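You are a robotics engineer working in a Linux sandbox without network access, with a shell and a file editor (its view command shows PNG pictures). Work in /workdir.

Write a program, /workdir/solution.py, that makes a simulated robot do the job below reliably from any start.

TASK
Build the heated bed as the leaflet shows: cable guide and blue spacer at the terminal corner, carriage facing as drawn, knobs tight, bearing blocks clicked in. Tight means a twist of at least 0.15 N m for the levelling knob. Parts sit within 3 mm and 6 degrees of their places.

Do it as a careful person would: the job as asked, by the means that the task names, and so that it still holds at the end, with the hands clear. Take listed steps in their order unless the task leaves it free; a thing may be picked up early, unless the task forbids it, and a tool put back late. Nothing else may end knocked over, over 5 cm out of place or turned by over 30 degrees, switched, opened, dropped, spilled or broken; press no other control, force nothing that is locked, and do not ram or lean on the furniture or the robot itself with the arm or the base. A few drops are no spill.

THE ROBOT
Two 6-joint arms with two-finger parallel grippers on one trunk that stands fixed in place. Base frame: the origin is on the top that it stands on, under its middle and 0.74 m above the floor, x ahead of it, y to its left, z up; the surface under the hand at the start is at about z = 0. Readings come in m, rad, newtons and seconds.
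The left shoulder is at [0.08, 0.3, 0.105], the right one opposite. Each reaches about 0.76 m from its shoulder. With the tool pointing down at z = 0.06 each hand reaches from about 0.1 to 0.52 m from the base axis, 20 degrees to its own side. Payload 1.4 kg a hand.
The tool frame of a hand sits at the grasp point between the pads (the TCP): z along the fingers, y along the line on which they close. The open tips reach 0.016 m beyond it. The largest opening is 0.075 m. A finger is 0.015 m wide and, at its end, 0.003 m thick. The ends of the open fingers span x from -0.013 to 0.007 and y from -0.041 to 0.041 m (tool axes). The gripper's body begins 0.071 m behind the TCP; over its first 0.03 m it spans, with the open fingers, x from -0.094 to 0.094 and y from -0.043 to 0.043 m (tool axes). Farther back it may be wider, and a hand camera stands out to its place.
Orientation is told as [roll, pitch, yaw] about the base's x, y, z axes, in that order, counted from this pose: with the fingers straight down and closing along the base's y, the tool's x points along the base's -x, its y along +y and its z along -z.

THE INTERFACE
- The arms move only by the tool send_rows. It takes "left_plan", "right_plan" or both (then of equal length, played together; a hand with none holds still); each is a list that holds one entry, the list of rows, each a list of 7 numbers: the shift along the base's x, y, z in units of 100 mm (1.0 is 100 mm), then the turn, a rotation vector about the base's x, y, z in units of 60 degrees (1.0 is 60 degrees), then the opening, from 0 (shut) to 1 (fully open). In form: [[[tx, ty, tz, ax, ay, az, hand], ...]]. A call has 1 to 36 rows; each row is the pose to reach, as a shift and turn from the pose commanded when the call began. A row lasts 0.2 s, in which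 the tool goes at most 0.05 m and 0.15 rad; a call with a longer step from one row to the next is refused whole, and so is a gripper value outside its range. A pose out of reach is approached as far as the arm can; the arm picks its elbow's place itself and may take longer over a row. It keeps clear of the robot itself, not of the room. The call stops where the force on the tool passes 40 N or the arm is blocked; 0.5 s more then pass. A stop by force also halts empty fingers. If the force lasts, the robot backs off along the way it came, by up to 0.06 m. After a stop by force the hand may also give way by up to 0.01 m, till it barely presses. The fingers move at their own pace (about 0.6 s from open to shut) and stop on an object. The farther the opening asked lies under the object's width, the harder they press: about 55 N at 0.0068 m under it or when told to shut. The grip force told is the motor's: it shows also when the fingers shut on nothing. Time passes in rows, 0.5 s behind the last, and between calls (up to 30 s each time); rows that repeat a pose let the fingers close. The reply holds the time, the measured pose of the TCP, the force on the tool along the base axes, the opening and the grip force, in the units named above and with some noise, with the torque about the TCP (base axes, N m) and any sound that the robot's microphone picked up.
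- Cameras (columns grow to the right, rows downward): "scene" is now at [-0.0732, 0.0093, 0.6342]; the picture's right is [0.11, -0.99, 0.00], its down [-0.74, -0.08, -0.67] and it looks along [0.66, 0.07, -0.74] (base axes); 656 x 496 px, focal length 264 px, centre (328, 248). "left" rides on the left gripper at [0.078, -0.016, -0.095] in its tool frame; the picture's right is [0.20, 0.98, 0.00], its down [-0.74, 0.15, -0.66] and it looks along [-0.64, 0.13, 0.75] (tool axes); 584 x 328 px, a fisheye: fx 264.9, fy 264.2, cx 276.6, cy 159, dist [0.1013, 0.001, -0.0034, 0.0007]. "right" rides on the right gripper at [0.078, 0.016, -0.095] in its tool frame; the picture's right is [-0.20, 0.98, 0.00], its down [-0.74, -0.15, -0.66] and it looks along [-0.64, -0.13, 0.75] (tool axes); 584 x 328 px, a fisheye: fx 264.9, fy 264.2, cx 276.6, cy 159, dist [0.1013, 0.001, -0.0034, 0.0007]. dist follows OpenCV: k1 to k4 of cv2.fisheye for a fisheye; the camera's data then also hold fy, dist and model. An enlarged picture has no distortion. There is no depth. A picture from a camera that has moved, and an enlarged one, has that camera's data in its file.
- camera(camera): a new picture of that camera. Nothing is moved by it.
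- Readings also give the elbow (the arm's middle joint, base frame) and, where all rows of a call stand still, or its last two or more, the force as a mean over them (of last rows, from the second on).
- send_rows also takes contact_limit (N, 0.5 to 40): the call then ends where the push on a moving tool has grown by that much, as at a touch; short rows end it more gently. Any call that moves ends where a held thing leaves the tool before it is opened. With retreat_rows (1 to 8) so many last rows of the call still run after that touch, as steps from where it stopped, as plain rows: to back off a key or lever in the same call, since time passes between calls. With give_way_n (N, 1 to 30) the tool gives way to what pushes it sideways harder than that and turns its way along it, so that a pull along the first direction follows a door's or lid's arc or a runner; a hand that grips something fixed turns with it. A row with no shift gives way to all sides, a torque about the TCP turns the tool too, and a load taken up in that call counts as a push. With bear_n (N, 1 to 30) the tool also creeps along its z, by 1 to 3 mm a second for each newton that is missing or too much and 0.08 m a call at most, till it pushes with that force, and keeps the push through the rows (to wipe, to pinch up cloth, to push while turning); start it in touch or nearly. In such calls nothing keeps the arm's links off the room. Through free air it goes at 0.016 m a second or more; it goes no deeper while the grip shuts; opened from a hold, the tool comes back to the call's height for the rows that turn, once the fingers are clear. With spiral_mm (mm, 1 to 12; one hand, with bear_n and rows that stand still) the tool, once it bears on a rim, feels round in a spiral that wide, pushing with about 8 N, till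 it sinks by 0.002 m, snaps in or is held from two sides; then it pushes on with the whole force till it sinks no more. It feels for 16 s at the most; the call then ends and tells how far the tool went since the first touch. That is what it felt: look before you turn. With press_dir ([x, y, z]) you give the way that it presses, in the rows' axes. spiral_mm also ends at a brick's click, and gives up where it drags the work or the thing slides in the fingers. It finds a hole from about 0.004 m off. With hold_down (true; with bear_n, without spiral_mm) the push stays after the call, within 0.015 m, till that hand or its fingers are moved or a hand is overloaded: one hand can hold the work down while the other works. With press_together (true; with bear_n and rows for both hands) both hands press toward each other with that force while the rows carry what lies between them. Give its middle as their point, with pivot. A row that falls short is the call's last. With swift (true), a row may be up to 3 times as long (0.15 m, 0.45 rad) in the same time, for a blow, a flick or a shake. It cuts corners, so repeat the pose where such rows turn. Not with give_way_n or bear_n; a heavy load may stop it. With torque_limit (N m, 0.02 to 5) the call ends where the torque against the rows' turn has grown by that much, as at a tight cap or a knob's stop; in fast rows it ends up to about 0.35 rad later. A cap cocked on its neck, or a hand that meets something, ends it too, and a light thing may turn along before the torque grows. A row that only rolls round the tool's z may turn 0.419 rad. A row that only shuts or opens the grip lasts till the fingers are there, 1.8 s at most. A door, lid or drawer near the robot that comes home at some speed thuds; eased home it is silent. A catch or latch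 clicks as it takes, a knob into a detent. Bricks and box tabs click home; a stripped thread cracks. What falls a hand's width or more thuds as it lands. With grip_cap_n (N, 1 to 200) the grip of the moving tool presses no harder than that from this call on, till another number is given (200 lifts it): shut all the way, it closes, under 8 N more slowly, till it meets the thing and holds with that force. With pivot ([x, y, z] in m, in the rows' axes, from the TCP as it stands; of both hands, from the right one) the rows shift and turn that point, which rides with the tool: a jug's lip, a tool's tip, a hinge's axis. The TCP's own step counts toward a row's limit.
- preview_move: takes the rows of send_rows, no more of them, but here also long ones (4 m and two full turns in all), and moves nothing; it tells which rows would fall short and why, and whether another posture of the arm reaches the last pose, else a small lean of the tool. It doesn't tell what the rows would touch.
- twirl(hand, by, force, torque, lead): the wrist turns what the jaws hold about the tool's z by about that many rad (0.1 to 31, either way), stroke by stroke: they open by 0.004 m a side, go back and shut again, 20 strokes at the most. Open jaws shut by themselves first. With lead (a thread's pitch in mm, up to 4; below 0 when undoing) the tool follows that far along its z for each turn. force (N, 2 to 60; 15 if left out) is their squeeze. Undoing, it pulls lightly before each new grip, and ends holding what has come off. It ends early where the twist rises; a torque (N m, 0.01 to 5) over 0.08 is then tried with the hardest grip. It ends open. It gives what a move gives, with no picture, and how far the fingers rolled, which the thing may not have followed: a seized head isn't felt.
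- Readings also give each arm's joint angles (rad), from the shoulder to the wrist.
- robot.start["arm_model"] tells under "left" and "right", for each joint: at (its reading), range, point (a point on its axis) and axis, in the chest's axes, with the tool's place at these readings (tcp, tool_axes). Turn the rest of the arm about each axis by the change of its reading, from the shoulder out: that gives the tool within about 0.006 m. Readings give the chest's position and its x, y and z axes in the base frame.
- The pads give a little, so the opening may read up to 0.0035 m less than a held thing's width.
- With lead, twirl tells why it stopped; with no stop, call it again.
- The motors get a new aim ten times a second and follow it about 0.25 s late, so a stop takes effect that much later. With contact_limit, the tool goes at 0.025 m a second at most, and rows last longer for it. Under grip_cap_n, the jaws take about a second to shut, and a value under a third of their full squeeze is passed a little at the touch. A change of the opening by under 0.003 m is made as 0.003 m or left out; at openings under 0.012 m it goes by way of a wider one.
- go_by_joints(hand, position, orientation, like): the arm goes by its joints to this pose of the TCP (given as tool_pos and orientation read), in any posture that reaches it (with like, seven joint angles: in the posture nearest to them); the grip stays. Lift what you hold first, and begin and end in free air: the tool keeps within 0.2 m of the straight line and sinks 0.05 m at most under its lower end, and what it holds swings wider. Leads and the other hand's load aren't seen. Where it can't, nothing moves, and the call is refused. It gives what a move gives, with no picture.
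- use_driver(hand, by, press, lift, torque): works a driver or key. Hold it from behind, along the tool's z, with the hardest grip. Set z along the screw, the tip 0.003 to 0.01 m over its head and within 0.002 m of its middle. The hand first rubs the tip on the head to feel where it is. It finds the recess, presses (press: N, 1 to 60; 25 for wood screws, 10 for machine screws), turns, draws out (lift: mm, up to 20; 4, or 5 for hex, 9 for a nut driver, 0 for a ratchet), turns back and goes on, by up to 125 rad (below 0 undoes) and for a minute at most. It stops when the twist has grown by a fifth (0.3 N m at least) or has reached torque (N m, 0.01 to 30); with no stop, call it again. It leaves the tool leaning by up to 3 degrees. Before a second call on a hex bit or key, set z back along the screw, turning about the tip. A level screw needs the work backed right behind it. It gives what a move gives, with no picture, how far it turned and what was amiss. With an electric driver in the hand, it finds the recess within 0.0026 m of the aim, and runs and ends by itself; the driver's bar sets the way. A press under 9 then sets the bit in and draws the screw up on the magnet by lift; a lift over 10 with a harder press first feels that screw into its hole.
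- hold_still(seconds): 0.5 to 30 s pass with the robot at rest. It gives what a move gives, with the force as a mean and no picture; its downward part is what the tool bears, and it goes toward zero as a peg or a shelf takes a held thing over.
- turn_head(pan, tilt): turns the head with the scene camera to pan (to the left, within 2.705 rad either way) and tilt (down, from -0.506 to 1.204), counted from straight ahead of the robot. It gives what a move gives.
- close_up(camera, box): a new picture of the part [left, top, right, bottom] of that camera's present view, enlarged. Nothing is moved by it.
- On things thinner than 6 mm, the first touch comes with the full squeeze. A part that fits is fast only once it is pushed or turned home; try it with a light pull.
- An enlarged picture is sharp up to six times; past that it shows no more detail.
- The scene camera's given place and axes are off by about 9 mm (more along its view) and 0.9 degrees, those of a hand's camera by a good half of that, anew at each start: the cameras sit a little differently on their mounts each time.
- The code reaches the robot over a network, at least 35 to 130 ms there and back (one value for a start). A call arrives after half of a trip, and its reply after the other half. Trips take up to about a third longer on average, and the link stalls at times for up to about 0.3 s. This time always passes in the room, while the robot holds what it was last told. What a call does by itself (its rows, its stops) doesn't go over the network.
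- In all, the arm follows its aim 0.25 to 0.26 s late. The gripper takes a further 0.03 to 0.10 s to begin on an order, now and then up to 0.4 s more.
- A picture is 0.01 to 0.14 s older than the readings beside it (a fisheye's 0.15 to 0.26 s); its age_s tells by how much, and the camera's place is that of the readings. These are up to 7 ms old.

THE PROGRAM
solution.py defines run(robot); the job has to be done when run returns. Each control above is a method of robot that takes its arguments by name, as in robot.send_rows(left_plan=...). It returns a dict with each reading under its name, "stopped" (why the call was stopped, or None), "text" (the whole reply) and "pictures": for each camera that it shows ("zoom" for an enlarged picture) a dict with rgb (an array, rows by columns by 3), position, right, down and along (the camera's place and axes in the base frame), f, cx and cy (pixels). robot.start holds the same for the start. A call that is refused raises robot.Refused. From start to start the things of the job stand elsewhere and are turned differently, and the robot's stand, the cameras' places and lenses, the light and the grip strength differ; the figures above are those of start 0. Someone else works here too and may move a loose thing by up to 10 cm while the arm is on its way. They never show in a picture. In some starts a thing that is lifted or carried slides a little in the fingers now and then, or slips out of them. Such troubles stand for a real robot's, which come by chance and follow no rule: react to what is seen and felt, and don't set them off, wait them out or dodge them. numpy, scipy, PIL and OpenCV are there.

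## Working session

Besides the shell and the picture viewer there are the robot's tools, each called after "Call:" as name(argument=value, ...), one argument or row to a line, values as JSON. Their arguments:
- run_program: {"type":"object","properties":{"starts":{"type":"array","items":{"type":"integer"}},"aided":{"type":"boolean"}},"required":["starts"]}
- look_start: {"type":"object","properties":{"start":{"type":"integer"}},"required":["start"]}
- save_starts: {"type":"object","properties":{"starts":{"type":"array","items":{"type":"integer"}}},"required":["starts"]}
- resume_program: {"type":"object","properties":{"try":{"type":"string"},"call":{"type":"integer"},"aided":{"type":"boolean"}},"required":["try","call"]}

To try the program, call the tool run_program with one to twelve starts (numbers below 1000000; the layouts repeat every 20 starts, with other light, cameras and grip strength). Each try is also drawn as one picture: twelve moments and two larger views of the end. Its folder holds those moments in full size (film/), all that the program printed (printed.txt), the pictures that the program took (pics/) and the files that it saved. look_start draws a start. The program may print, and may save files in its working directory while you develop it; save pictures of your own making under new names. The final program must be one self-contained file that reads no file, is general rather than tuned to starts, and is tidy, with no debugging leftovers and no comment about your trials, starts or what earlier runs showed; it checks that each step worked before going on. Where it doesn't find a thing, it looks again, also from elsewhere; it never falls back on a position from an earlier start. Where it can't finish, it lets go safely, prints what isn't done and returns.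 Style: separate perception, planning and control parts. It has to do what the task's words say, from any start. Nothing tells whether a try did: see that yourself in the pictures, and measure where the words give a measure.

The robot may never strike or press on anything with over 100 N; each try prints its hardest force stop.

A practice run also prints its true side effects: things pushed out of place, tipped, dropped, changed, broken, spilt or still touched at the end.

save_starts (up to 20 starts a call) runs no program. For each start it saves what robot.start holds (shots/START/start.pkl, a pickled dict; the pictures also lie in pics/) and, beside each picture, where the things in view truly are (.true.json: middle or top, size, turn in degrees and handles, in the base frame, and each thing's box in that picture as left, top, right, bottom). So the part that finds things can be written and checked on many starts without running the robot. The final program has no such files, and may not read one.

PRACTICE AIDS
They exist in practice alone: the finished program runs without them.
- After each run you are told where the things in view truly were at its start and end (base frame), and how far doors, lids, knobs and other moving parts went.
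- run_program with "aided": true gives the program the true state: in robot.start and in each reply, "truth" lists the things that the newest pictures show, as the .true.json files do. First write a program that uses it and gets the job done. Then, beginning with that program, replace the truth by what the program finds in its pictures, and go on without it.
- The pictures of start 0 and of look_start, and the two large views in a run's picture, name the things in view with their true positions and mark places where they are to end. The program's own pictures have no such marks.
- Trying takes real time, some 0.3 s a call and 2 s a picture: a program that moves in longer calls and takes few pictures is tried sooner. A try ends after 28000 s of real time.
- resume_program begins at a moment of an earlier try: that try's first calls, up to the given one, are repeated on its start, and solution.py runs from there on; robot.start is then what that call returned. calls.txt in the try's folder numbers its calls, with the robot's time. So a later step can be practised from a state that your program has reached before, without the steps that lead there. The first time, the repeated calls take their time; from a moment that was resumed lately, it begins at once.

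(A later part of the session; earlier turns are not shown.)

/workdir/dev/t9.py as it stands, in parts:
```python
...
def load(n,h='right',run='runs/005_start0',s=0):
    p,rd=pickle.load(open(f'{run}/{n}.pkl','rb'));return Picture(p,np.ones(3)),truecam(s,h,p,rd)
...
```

Call:
run_program(
  starts=[160,161,163,165,167,169],
  aided=true,
)

```text
start 160: the program ran to its end; ended at 926 s after 1063 calls; force stops 0; side effects: none; picture: runs/052_start160/film.png
truly, at the start (base frame, m): heated bed middle [0.337, 0.079, 0.017], turned -98.0 degrees; cable guide middle [0.261, -0.076, 0.009], turned -102.0 degrees; short spacer middle [0.184, -0.162, 0.007], turned -26.0 degrees; tall spacer middle [0.236, -0.205, 0.009], turned 34.0 degrees; tall spacer middle [0.212, -0.121, 0.009], turned -67.0 degrees; tall spacer middle [0.301, -0.198, 0.009], turned 10.0 degrees; bed carriage middle [0.301, 0.373, 0.014], turned 91.0 degrees; levelling knob middle [0.306, -0.289, 0.007], turned -72.0 degrees; levelling knob middle [0.456, -0.113, 0.007], turned -100.0 degrees; levelling knob middle [0.389, -0.098, 0.007], turned -151.0 degrees; levelling knob middle [0.384, -0.204, 0.007], turned 29.0 degrees; bearing block middle [0.496, -0.182, 0.013], turned 165.0 degrees; bearing block middle [0.563, -0.173, 0.013], turned 79.0 degrees; bearing block middle [0.61, -0.293, 0.013], turned 43.0 degrees; leaflet middle [0.619, 0.09, 0.133], turned -90.0 degrees
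truly, at the end (base frame, m): heated bed middle [0.337, 0.079, 0.017], turned -98.0 degrees; bed carriage middle [0.337, 0.079, 0.036], turned -98.0 degrees; levelling knob middle [0.306, -0.289, 0.007], turned -72.0 degrees; levelling knob middle [0.345, -0.116, 0.02], turned -138.0 degrees; levelling knob middle [0.389, -0.098, 0.007], turned -151.0 degrees; levelling knob middle [0.384, -0.204, 0.007], turned 29.0 degrees; bearing block middle [0.496, -0.182, 0.013], turned 165.0 degrees; bearing block middle [0.395, -0.283, 0.016], turned -33.0 degrees; bearing block middle [0.467, -0.323, 0.011], turned 8.0 degrees; filament guide middle [0.235, -0.802, 0.045], turned -90.0 degrees; spool roller middle [0.235, -0.854, 0.02], turned 0.0 degrees; roller rest middle [0.235, -0.86, 0.011], turned -90.0 degrees; spool roller middle [0.235, -0.909, 0.02], turned 0.0 degrees; sample spool middle [0.39, -0.86, 0.075], turned -90.0 degrees
trouble: the knob is not seen where it was
trouble: a pose is out of the right arm's reach
trouble: a pose is out of the right arm's reach
trouble: a pose is out of the right arm's reach
trouble: a pose is out of the right arm's reach
trouble: a pose is out of the right arm's reach
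trouble: a pose is out of the right arm's reach
trouble: a pose is out of the right arm's reach
trouble: a pose is out of the right arm's reach
trouble: a pose is out of the right arm's reach
trouble: a pose is out of the right arm's reach
trouble: a pose is out of the right arm's reach
undone ['knob 1', 'knob 2', 'knob 3', 'knob 4', 'bearing block 1', 'bearing block 2', 'bearing block 3']

start 161: the program ran to its end; ended at 5607 s after 4650 calls; force stops 0; side effects: none; picture: runs/052_start161/film.png
truly, at the start (base frame, m): heated bed middle [0.351, 0.042, 0.017], turned -91.0 degrees; cable guide middle [0.174, -0.06, 0.009], turned 131.0 degrees; short spacer middle [0.171, -0.299, 0.007], turned 139.0 degrees; tall spacer middle [0.239, -0.185, 0.009], turned 155.0 degrees; tall spacer middle [0.283, -0.135, 0.009], turned 61.0 degrees; tall spacer middle [0.287, -0.188, 0.009], turned -64.0 degrees; bed carriage middle [0.304, 0.348, 0.014], turned 169.0 degrees; levelling knob middle [0.341, -0.371, 0.007], turned -175.0 degrees; levelling knob middle [0.454, -0.109, 0.007], turned 75.0 degrees; levelling knob middle [0.339, -0.168, 0.007], turned 5.0 degrees; levelling knob middle [0.529, -0.302, 0.007], turned -161.0 degrees; bearing block middle [0.535, -0.092, 0.013], turned -96.0 degrees; bearing block middle [0.446, -0.276, 0.013], turned -70.0 degrees; bearing block middle [0.541, -0.213, 0.013], turned 153.0 degrees; leaflet middle [0.671, 0.056, 0.133], turned -89.0 degrees
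truly, at the end (base frame, m): heated bed middle [0.365, 0.044, 0.017], turned -90.0 degrees; cable guide middle [0.459, 0.129, 0.012], turned -90.0 degrees; short spacer middle [0.45, 0.129, 0.015], turned 141.0 degrees; tall spacer middle [0.45, -0.042, 0.013], turned -135.0 degrees; bed carriage middle [0.365, 0.043, 0.036], turned -90.0 degrees; levelling knob middle [0.28, -0.041, 0.032], turned -72.0 degrees; levelling knob middle [0.45, 0.129, 0.032], turned 158.0 degrees; levelling knob middle [0.28, 0.129, 0.032], turned 56.0 degrees; levelling knob middle [0.451, -0.042, 0.032], turned -16.0 degrees; bearing block middle [0.361, -0.305, 0.011], turned -171.0 degrees; bearing block middle [0.446, -0.276, 0.013], turned -70.0 degrees; bearing block middle [0.408, -0.194, 0.016], turned -112.0 degrees; filament guide middle [0.285, -0.852, 0.045], turned -90.0 degrees; spool roller middle [0.285, -0.904, 0.02], turned 0.0 degrees
trouble: the cable guide is not seen where it was
trouble: the knob is not seen where it was
trouble: the knob is not seen where it was
trouble: the knob 2 does not get tight
trouble: the knob 2 does not get tight
trouble: the knob 2 does not get tight
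trouble: the knob 2 does not get tight
trouble: the knob 2 does not get tight
trouble: the knob 2 does not get tight
trouble: the knob 2 does not get tight
trouble: the knob 2 does not get tight
trouble: the knob 2 does not get tight
trouble: the knob 2 does not get tight
trouble: the knob 2 does not get tight
undone ['knob 2', 'bearing block 1', 'bearing block 2', 'bearing block 3']

start 163: the program ran to its end; ended at 1756 s after 1614 calls; force stops 0; side effects: none; picture: runs/052_start163/film.png
truly, at the start (base frame, m): heated bed middle [0.28, 0.037, 0.017], turned -107.0 degrees; cable guide middle [0.238, -0.213, 0.009], turned 117.0 degrees; short spacer middle [0.243, -0.335, 0.007], turned -148.0 degrees; tall spacer middle [0.151, -0.205, 0.009], turned 132.0 degrees; tall spacer middle [0.333, -0.155, 0.009], turned -63.0 degrees; tall spacer middle [0.144, -0.162, 0.009], turned 30.0 degrees; bed carriage middle [0.267, 0.334, 0.014], turned 72.0 degrees; levelling knob middle [0.251, -0.452, 0.007], turned -79.0 degrees; levelling knob middle [0.326, -0.235, 0.007], turned 4.0 degrees; levelling knob middle [0.39, -0.24, 0.007], turned 38.0 degrees; levelling knob middle [0.312, -0.326, 0.007], turned -102.0 degrees; bearing block middle [0.462, -0.207, 0.013], turned -112.0 degrees; bearing block middle [0.486, -0.319, 0.013], turned -14.0 degrees; bearing block middle [0.555, -0.288, 0.013], turned 76.0 degrees; leaflet middle [0.591, 0.066, 0.133], turned -89.0 degrees
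truly, at the end (base frame, m): heated bed middle [0.281, 0.039, 0.017], turned -109.0 degrees; bed carriage middle [0.282, 0.039, 0.036], turned -109.0 degrees; levelling knob middle [0.173, -0.013, 0.032], turned -63.0 degrees; levelling knob middle [0.23, 0.148, 0.032], turned 64.0 degrees; levelling knob middle [0.333, -0.069, 0.032], turned 141.0 degrees; levelling knob middle [0.39, 0.091, 0.032], turned 106.0 degrees; bearing block middle [0.271, 0.081, 0.039], turned -110.0 degrees; bearing block middle [0.317, 0.065, 0.039], turned 70.0 degrees; bearing block middle [0.27, 0.005, 0.039], turned 71.0 degrees; filament guide middle [0.235, -0.902, 0.045], turned -90.0 degrees
trouble: the right hand was stopped: stopped in row 1 (right hand): the held thing left the tool; the commanded pose is now the measured one
trouble: the fingers did not close on the t11 cable guide
trouble: the t2 knob is not seen where it was
undone []

start 165: the program ran to its end; ended at 5250 s after 3896 calls; force stops 0; side effects: none; picture: runs/052_start165/film.png
truly, at the start (base frame, m): heated bed middle [0.315, 0.146, 0.017], turned -17.0 degrees; cable guide middle [0.24, -0.089, 0.009], turned -10.0 degrees; short spacer middle [0.17, -0.185, 0.007], turned -30.0 degrees; tall spacer middle [0.224, -0.017, 0.009], turned -47.0 degrees; tall spacer middle [0.353, -0.018, 0.009], turned 55.0 degrees; tall spacer middle [0.335, -0.12, 0.009], turned 3.0 degrees; bed carriage middle [0.227, 0.484, 0.014], turned -99.0 degrees; levelling knob middle [0.366, -0.255, 0.007], turned 138.0 degrees; levelling knob middle [0.45, -0.056, 0.007], turned 132.0 degrees; levelling knob middle [0.418, -0.125, 0.007], turned -91.0 degrees; levelling knob middle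 [0.297, -0.178, 0.007], turned -117.0 degrees; bearing block middle [0.537, -0.07, 0.013], turned 84.0 degrees; bearing block middle [0.529, -0.188, 0.013], turned -159.0 degrees; bearing block middle [0.512, -0.135, 0.013], turned 137.0 degrees; leaflet middle [0.63, 0.197, 0.133], turned -81.0 degrees
truly, at the end (base frame, m): heated bed middle [0.296, 0.155, 0.017], turned -23.0 degrees; tall spacer middle [0.408, 0.2, 0.013], turned -11.0 degrees; tall spacer middle [0.34, 0.043, 0.013], turned -62.0 degrees; tall spacer middle [0.184, 0.11, 0.013], turned 38.0 degrees; bed carriage middle [0.295, 0.155, 0.036], turned -23.0 degrees; levelling knob middle [0.184, 0.11, 0.032], turned 119.0 degrees; levelling knob middle [0.341, 0.043, 0.033], turned -37.0 degrees; levelling knob middle [0.407, 0.2, 0.032], turned -61.0 degrees; levelling knob middle [0.251, 0.266, 0.032], turned 165.0 degrees; bearing block middle [0.363, -0.059, 0.011], turned -27.0 degrees; bearing block middle [0.529, -0.188, 0.013], turned -159.0 degrees; bearing block middle [0.512, -0.135, 0.013], turned 137.0 degrees; filament guide middle [0.285, -0.752, 0.045], turned -90.0 degrees; spool roller middle [0.285, -0.804, 0.02], turned 0.0 degrees; roller rest middle [0.285, -0.81, 0.011], turned -90.0 degrees; spool roller middle [0.285, -0.859, 0.02], turned 0.0 degrees
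trouble: the cable guide is not seen where it was
trouble: the orange spacer is not seen where it was
trouble: the t3 knob is not seen where it was
trouble: no settled way to take the knob
trouble: the knob 3 does not get tight
trouble: the knob 3 does not get tight
trouble: the knob 3 does not get tight
trouble: the knob 3 does not get tight
trouble: the knob 3 does not get tight
trouble: the knob 3 does not get tight
trouble: the knob 3 does not get tight
trouble: the knob 3 does not get tight
trouble: the knob 3 does not get tight
trouble: the knob 3 does not get tight
trouble: the knob 3 does not get tight
trouble: the knob 3 does not get tight
undone ['knob 3', 'bearing block 1', 'bearing block 2', 'bearing block 3']

start 167: the program ran to its end; ended at 1882 s after 1846 calls; force stops 0; side effects: none; picture: runs/052_start167/film.png
truly, at the start (base frame, m): heated bed middle [0.296, 0.052, 0.017], turned -88.0 degrees; cable guide middle [0.276, -0.111, 0.009], turned 55.0 degrees; tall spacer middle [0.247, -0.196, 0.009], turned -38.0 degrees; tall spacer middle [0.29, -0.176, 0.009], turned -109.0 degrees; tall spacer middle [0.166, -0.202, 0.009], turned -53.0 degrees; bed carriage middle [0.416, 0.381, 0.014], turned 128.0 degrees; levelling knob middle [0.235, -0.402, 0.007], turned 72.0 degrees; levelling knob middle [0.472, -0.077, 0.007], turned 36.0 degrees; levelling knob middle [0.45, -0.235, 0.007], turned 43.0 degrees; levelling knob middle [0.364, -0.279, 0.007], turned -25.0 degrees; bearing block middle [0.473, -0.158, 0.013], turned -30.0 degrees; bearing block middle [0.456, -0.301, 0.013], turned 76.0 degrees; bearing block middle [0.608, -0.283, 0.013], turned -4.0 degrees; leaflet middle [0.628, 0.014, 0.133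], turned -88.0 degrees
truly, at the end (base frame, m): heated bed middle [0.3, 0.054, 0.017], turned -90.0 degrees; bed carriage middle [0.3, 0.054, 0.036], turned -90.0 degrees; levelling knob middle [0.215, -0.031, 0.032], turned 117.0 degrees; levelling knob middle [0.384, 0.139, 0.032], turned 35.0 degrees; levelling knob middle [0.385, -0.031, 0.032], turned -33.0 degrees; levelling knob middle [0.214, 0.139, 0.032], turned 57.0 degrees; bearing block middle [0.324, 0.09, 0.039], turned 91.0 degrees; bearing block middle [0.276, 0.09, 0.039], turned 90.0 degrees; bearing block middle [0.3, 0.018, 0.039], turned -89.0 degrees; filament guide middle [0.285, -0.852, 0.045], turned -90.0 degrees
undone []

start 169: the program ran to its end; ended at 4146 s after 3180 calls; force stops 0; side effects: none; picture: runs/052_start169/film.png
truly, at the start (base frame, m): heated bed middle [0.386, 0.05, 0.017], turned -80.0 degrees; cable guide middle [0.354, -0.176, 0.009], turned -21.0 degrees; short spacer middle [0.254, -0.258, 0.007], turned -115.0 degrees; tall spacer middle [0.184, -0.229, 0.009], turned -9.0 degrees; tall spacer middle [0.441, -0.118, 0.009], turned 100.0 degrees; tall spacer middle [0.329, -0.284, 0.009], turned 69.0 degrees; bed carriage middle [0.333, 0.353, 0.014], turned -91.0 degrees; levelling knob middle [0.318, -0.39, 0.007], turned -171.0 degrees; levelling knob middle [0.425, -0.171, 0.007], turned -34.0 degrees; levelling knob middle [0.404, -0.263, 0.007], turned 50.0 degrees; levelling knob middle [0.42, -0.334, 0.007], turned -173.0 degrees; bearing block middle [0.621, -0.143, 0.013], turned -174.0 degrees; bearing block middle [0.507, -0.236, 0.013], turned 171.0 degrees; bearing block middle [0.475, -0.409, 0.013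], turned -65.0 degrees; leaflet middle [0.644, 0.11, 0.133], turned -95.0 degrees
truly, at the end (base frame, m): heated bed middle [0.377, 0.058, 0.017], turned -82.0 degrees; cable guide middle [0.458, 0.155, 0.012], turned -82.0 degrees; tall spacer middle [0.305, -0.038, 0.013], turned 29.0 degrees; tall spacer middle [0.282, 0.13, 0.013], turned 180.0 degrees; tall spacer middle [0.474, -0.015, 0.013], turned 93.0 degrees; bed carriage middle [0.378, 0.058, 0.036], turned -82.0 degrees; levelling knob middle [0.473, -0.015, 0.032], turned -153.0 degrees; levelling knob middle [0.305, -0.038, 0.033], turned 73.0 degrees; levelling knob middle [0.45, 0.154, 0.032], turned 132.0 degrees; levelling knob middle [0.281, 0.13, 0.032], turned -87.0 degrees; bearing block middle [0.621, -0.143, 0.013], turned -174.0 degrees; bearing block middle [0.475, -0.233, 0.016], turned -17.0 degrees; bearing block middle [0.475, -0.409, 0.013], turned -65.0 degrees; filament guide middle [0.285, -0.852, 0.045], turned -90.0 degrees
trouble: the t1 blue spacer has moved
trouble: no settled way to take the knob
trouble: no settled way to take the knob
trouble: the knob is not seen where it was
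trouble: no settled way to take the knob
trouble: the knob 3 does not get tight
trouble: the knob 3 does not get tight
trouble: the knob 3 does not get tight
trouble: the knob 3 does not get tight
trouble: the knob 3 does not get tight
trouble: the knob 3 does not get tight
trouble: the knob 3 does not get tight
trouble: the knob 3 does not get tight
undone ['knob 3', 'bearing block 1', 'bearing block 2', 'bearing block 3']
```

```bash
cd /workdir; python3 - <<'EOF'
import pickle
for s in (161,163,165,167,169):
    T=pickle.load(open(f'runs/052_start{s}/truth_end.pkl','rb'))
    print(s,[(x['name'][:6],x['tilt']) for x in T if x.get('tilt',0)>3])
EOF
grep -n "seat knob\|TROUBLE.*tight" runs/052_start161/log.txt | head -12; L=runs/052_start160/log.txt; n=$(grep -n "out of the right" $L | head -1 | cut -d: -f1); sed -n "$((n-12)),$((n+10))p" $L | cut -c1-200
```

```text
161 [('levell', 180), ('bearin', 90), ('bearin', 90)]
163 []
165 [('levell', 180), ('bearin', 90), ('sample', 90)]
167 []
169 [('levell', 180), ('bearin', 90)]
1002:  seat knob 4 [-0.06  0.01  5.09  0.13 -0.39 -0.36] 0.95
1117:  seat knob 4 [-0.16 -0.5   1.07 -0.72  0.73 24.64] 0.98
1284:  seat knob 1 [-0.91  0.6   4.27 -0.35 -0.57  0.11] 0.90
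1407:  seat knob 1 [-0.04  0.22 -0.07 -0.94  0.4   6.53] 0.89
1473:  seat knob 3 [ 0.22 -0.16  5.9  -1.3  -0.51 29.63] 1.00
1585:  seat knob 3 [  0.2   -0.17   0.85  -0.74  -0.92 -13.96] 1.00
1754:  seat knob 2 [-0.13  0.16 -0.14 -0.5   0.1   0.16] 0.97
1978:TROUBLE install the knob 2 does not get tight 
1992:  seat knob 2 [ 0.51  0.18  0.45 -0.58  0.21  1.72] 0.99
2238:TROUBLE install the knob 2 does not get tight 
2259:  seat knob 2 [-0.11  1.04  0.3  -0.44  0.15  2.63] 0.99
2642:TROUBLE install the knob 2 does not get tight 
  tile d235 []
  tile d236 []
  tile d237 [('kn', '[290.5 -280.0 -0.0 | 15.0 0.0]'), ('be', '[453.4 -322.8 0.0 | 105.0 0.0]'), ('be', '[381.9 -279.8 0.0 | 75.0 0.0]')]
  tile d238 []
  tile d239 []
  tile d240 []
  tile d241 [('kn', '[368.5 -216.4 -0.0 | 0.0 0.0]'), ('be', '[480.5 -194.9 0.0 | 165.0 0.0]'), ('be', '[382.7 -297.7 0.0 | 45.0 0.0]')]
  tile d242 [('kn', '[290.8 -300.7 -0.0 | 15.0 0.0]'), ('be', '[378.5 -292.8 0.0 | 135.0 0.0]')]
  tile d243 [('kn', '[368.5 -216.4 -0.0 | 0.0 0.0]'), ('kn', '[290.7 -300.6 -0.0 | 15.0 0.0]'), ('be', '[480.3 -194.9 0.0 | 165.0 0.0]'), ('be', '[451.9 -334.9 0.0 | 0.0 0.0]'), ('be', '[382.3 -297.6 
  tile d244 [('kn', '[290.8 -300.7 -0.0 | 15.0 0.0]'), ('be', '[380.2 -294.1 0.0 | 135.0 0.0]')]
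   .713 t692.2 r n16 lag[ 0.   0.5 -0.2 -0.9 -0.2 -0.6] at[ 453.8 -226.   148.9] y10.8 F[-5.2 -0.7 -2.3] w21.6/0 Tz-0.04   
  parts d245 [('be', '[449.5 -325.9 0.0 | 0.0 0.0]'), ('be', '[478.8 -186.0 0.0 | 165.0 0.0]')]
TROUBLE install a pose is out of the right arm's reach 
CHECKPOINT trouble 715 calls 715 time 692.20 real 805
   .716 t693.4 r n1 lag[-0.1  0.2 -0.3  0.1 -0.1 -0.3] at[ 454.  -225.9  149.3] y10.8 F[-2.4 -0.1 -1. ] w21.6/0 Tz0.01   
   .717 t694.2 r n1 lag[-0.1  0.1 -0.2  0.  -0.1 -0.3] at[ 454.2 -225.8  149.3] y10.8 F[-3.  -0.7 -2.5] w27.7/0 Tz0.00   
  parts d246 [('be', '[449.4 -325.9 0.0 | 0.0 0.0]'), ('be', '[478.6 -186.0 0.0 | 165.0 0.0]')]
   .719 t698.1 r n14 lag[-0.4 -0.2  0.   0.7  0.7  0.2] at[ 135.2 -505.7  150. ] y-69.9 F[ 3.4 -3.2  2. ] w27.7/0 Tz-0.05   
  tile d247 []
  tile d248 [('kn', '[365.1 -206.1 -0.0 | 0.0 0.0]'), ('kn', '[287.5 -290.4 -0.0 | 15.0 0.0]'), ('be', '[477.2 -184.4 0.0 | 165.0 0.0]'), ('be', '[449.0 -323.5 0.0 | 0.0 0.0]'), ('be', '[378.9 -286.6 
  tile d249 []
  tile d250 [('kn', '[365.1 -206.2 -0.0 | 0.0 0.0]'), ('kn', '[287.3 -290.6 -0.0 | 15.0 0.0]'), ('be', '[476.9 -185.0 0.0 | 165.0 0.0]'), ('be', '[448.2 -324.2 0.0 | 0.0 0.0]'), ('be', '[379.0 -286.6 
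  tile d251 []
```

```bash
cd /workdir; L=runs/052_start161/log.txt; sed -n 1590,1756p $L | grep -v "^   \.\|preview\|tile\|  parts\|heated" | cut -c1-130 | grep -v "fit.* 0\.[0-5][0-9] " | tail -32
```

```text
TROUBLE install the knob is not seen where it was 
CHECKPOINT trouble 1303 calls 1303 time 1433.20 real 1771
leg knob 2 right -90 8.00 [429.4 -447.1 0.0 | 60.0 0.0] relay [360.0 -425.0 0.0 | 150.0 0.0] -0.57 -0.84
  fit t2 knob ['d510'] [427.6 -447.3 0.0 | 60.0 0.0] -> [427.6 -446.9 -0.0 | 60.3 0.6] 0.86 77 [0.07 0.1  0.06]
  fit t2 knob ['d511'] [427.6 -447.3 0.0 | -120.0 0.0] -> [427.6 -447.0 -0.0 | -119.8 0.7] 0.84 76 [0.07 0.1  0.06]
  fit t2 knob ['d512'] [427.6 -446.9 -0.0 | 60.3 0.0] -> [428.8 -446.6 1.2 | 60.5 0.2] 0.80 98 [0.1  0.1  0.04]
CHECKPOINT held knob 2 calls 1323 time 1455.50 real 1798
  in tool [2.4 0.0 30.7 | 89.7 172.0] -> [-3.8 -0.5 31.8 | 90.1 174.0] [ -0.81  -6.83   0.33 -14.01   0.68  -0.28]
leg knob 2 right 180 50.00 [360.2 -424.6 0.0 | 149.9 0.0] relay [360.0 -425.0 6.5 | 60.0 85.0] -0.06 -0.10
leg knob 2 right 0 8.00 [357.5 -428.7 0.0 | -29.6 0.0] relay [360.0 -425.0 0.0 | -120.0 0.0] 0.94 0.63
CHECKPOINT held knob 2 calls 1357 time 1500.20 real 1856
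  in tool [-0.3 0.1 28.9 | 179.7 173.9] -> [-0.6 -0.4 30.5 | 179.5 172.8] [ 0.41 -1.   -1.1  -0.67  1.23  0.19]
leg knob 2 right 0 -35.00 [360.0 -424.7 0.0 | -120.0 0.0] relay [360.0 -425.0 6.4 | -30.0 80.0] -0.41 -0.20
  fit t2 knob ['d540'] [357.9 -421.6 0.0 | 60.0 0.0] -> [357.9 -421.7 -2.5 | 59.7 0.3] 0.96 43 [0.1  0.1  0.26]
  fit t2 knob ['d541'] [357.9 -421.6 0.0 | -120.0 0.0] -> [357.9 -421.7 -2.7 | -120.4 0.4] 0.96 44 [0.1  0.1  0.27]
leg knob 2 right 0 -35.00 [357.9 -421.7 0.0 | -120.4 0.0] relay [360.0 -425.0 6.4 | -30.0 80.0] -0.41 -0.20
  fit t2 knob ['d543'] [357.7 -422.4 0.0 | 60.0 0.0] -> [357.7 -422.7 1.1 | 60.3 0.1] 0.95 70 [0.13 0.1  0.1 ]
  fit t2 knob ['d544'] [357.7 -422.4 0.0 | -120.0 0.0] -> [357.7 -422.7 1.1 | -119.7 0.0] 0.95 71 [0.13 0.1  0.1 ]
  fit t2 knob ['d545'] [357.7 -422.7 1.1 | -119.7 0.0] -> [358.2 -422.5 -0.8 | -120.2 0.1] 0.90 47 [0.1  0.1  0.21]
CHECKPOINT held knob 2 calls 1389 time 1530.70 real 1892
  fit t2 knob ['d547'] [362.0 -424.3 17.5 | -29.2 79.7] -> [364.4 -423.3 17.8 | -36.3 80.5] 0.83 24 [0.25 0.92 0.35]
  in tool [-10.3 0.0 31.7 | -179.3 144.9] -> [-10.7 2.0 33.0 | -178.0 143.6] [ 0.58  2.05 -1.45  7.95 -0.6  -1.17]
leg knob 2 right 0 15.00 [341.9 -414.0 0.0 | -29.5 0.0]  [447.8 -40.0 25.0 | -34.1 0.0] 0.85 0.39
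CHECKPOINT held knob 2 calls 1409 time 1551.00 real 1911
  in tool [1.2 -0.0 21.2 | -179.8 164.6] -> [1.2 -0.4 21.2 | -179.9 164.6] [ 0.03 -0.39 -0.03 -0.06 -0.09  0.1 ]
  in tool [1.2 -0.4 21.2 | -179.9 164.6] -> [1.2 -0.4 21.1 | -179.9 164.6] [-0.12  0.    0.1   0.04  0.06  0.01]
  centred [  0.23   0.13 -11.65]
  down [-0.39 -0.62 -4.69 -0.1  -0.14 -0.05]
  seat knob 2 [-0.13  0.16 -0.14 -0.5   0.1   0.16] 0.97
sweep right 30 8.00 3.62
```

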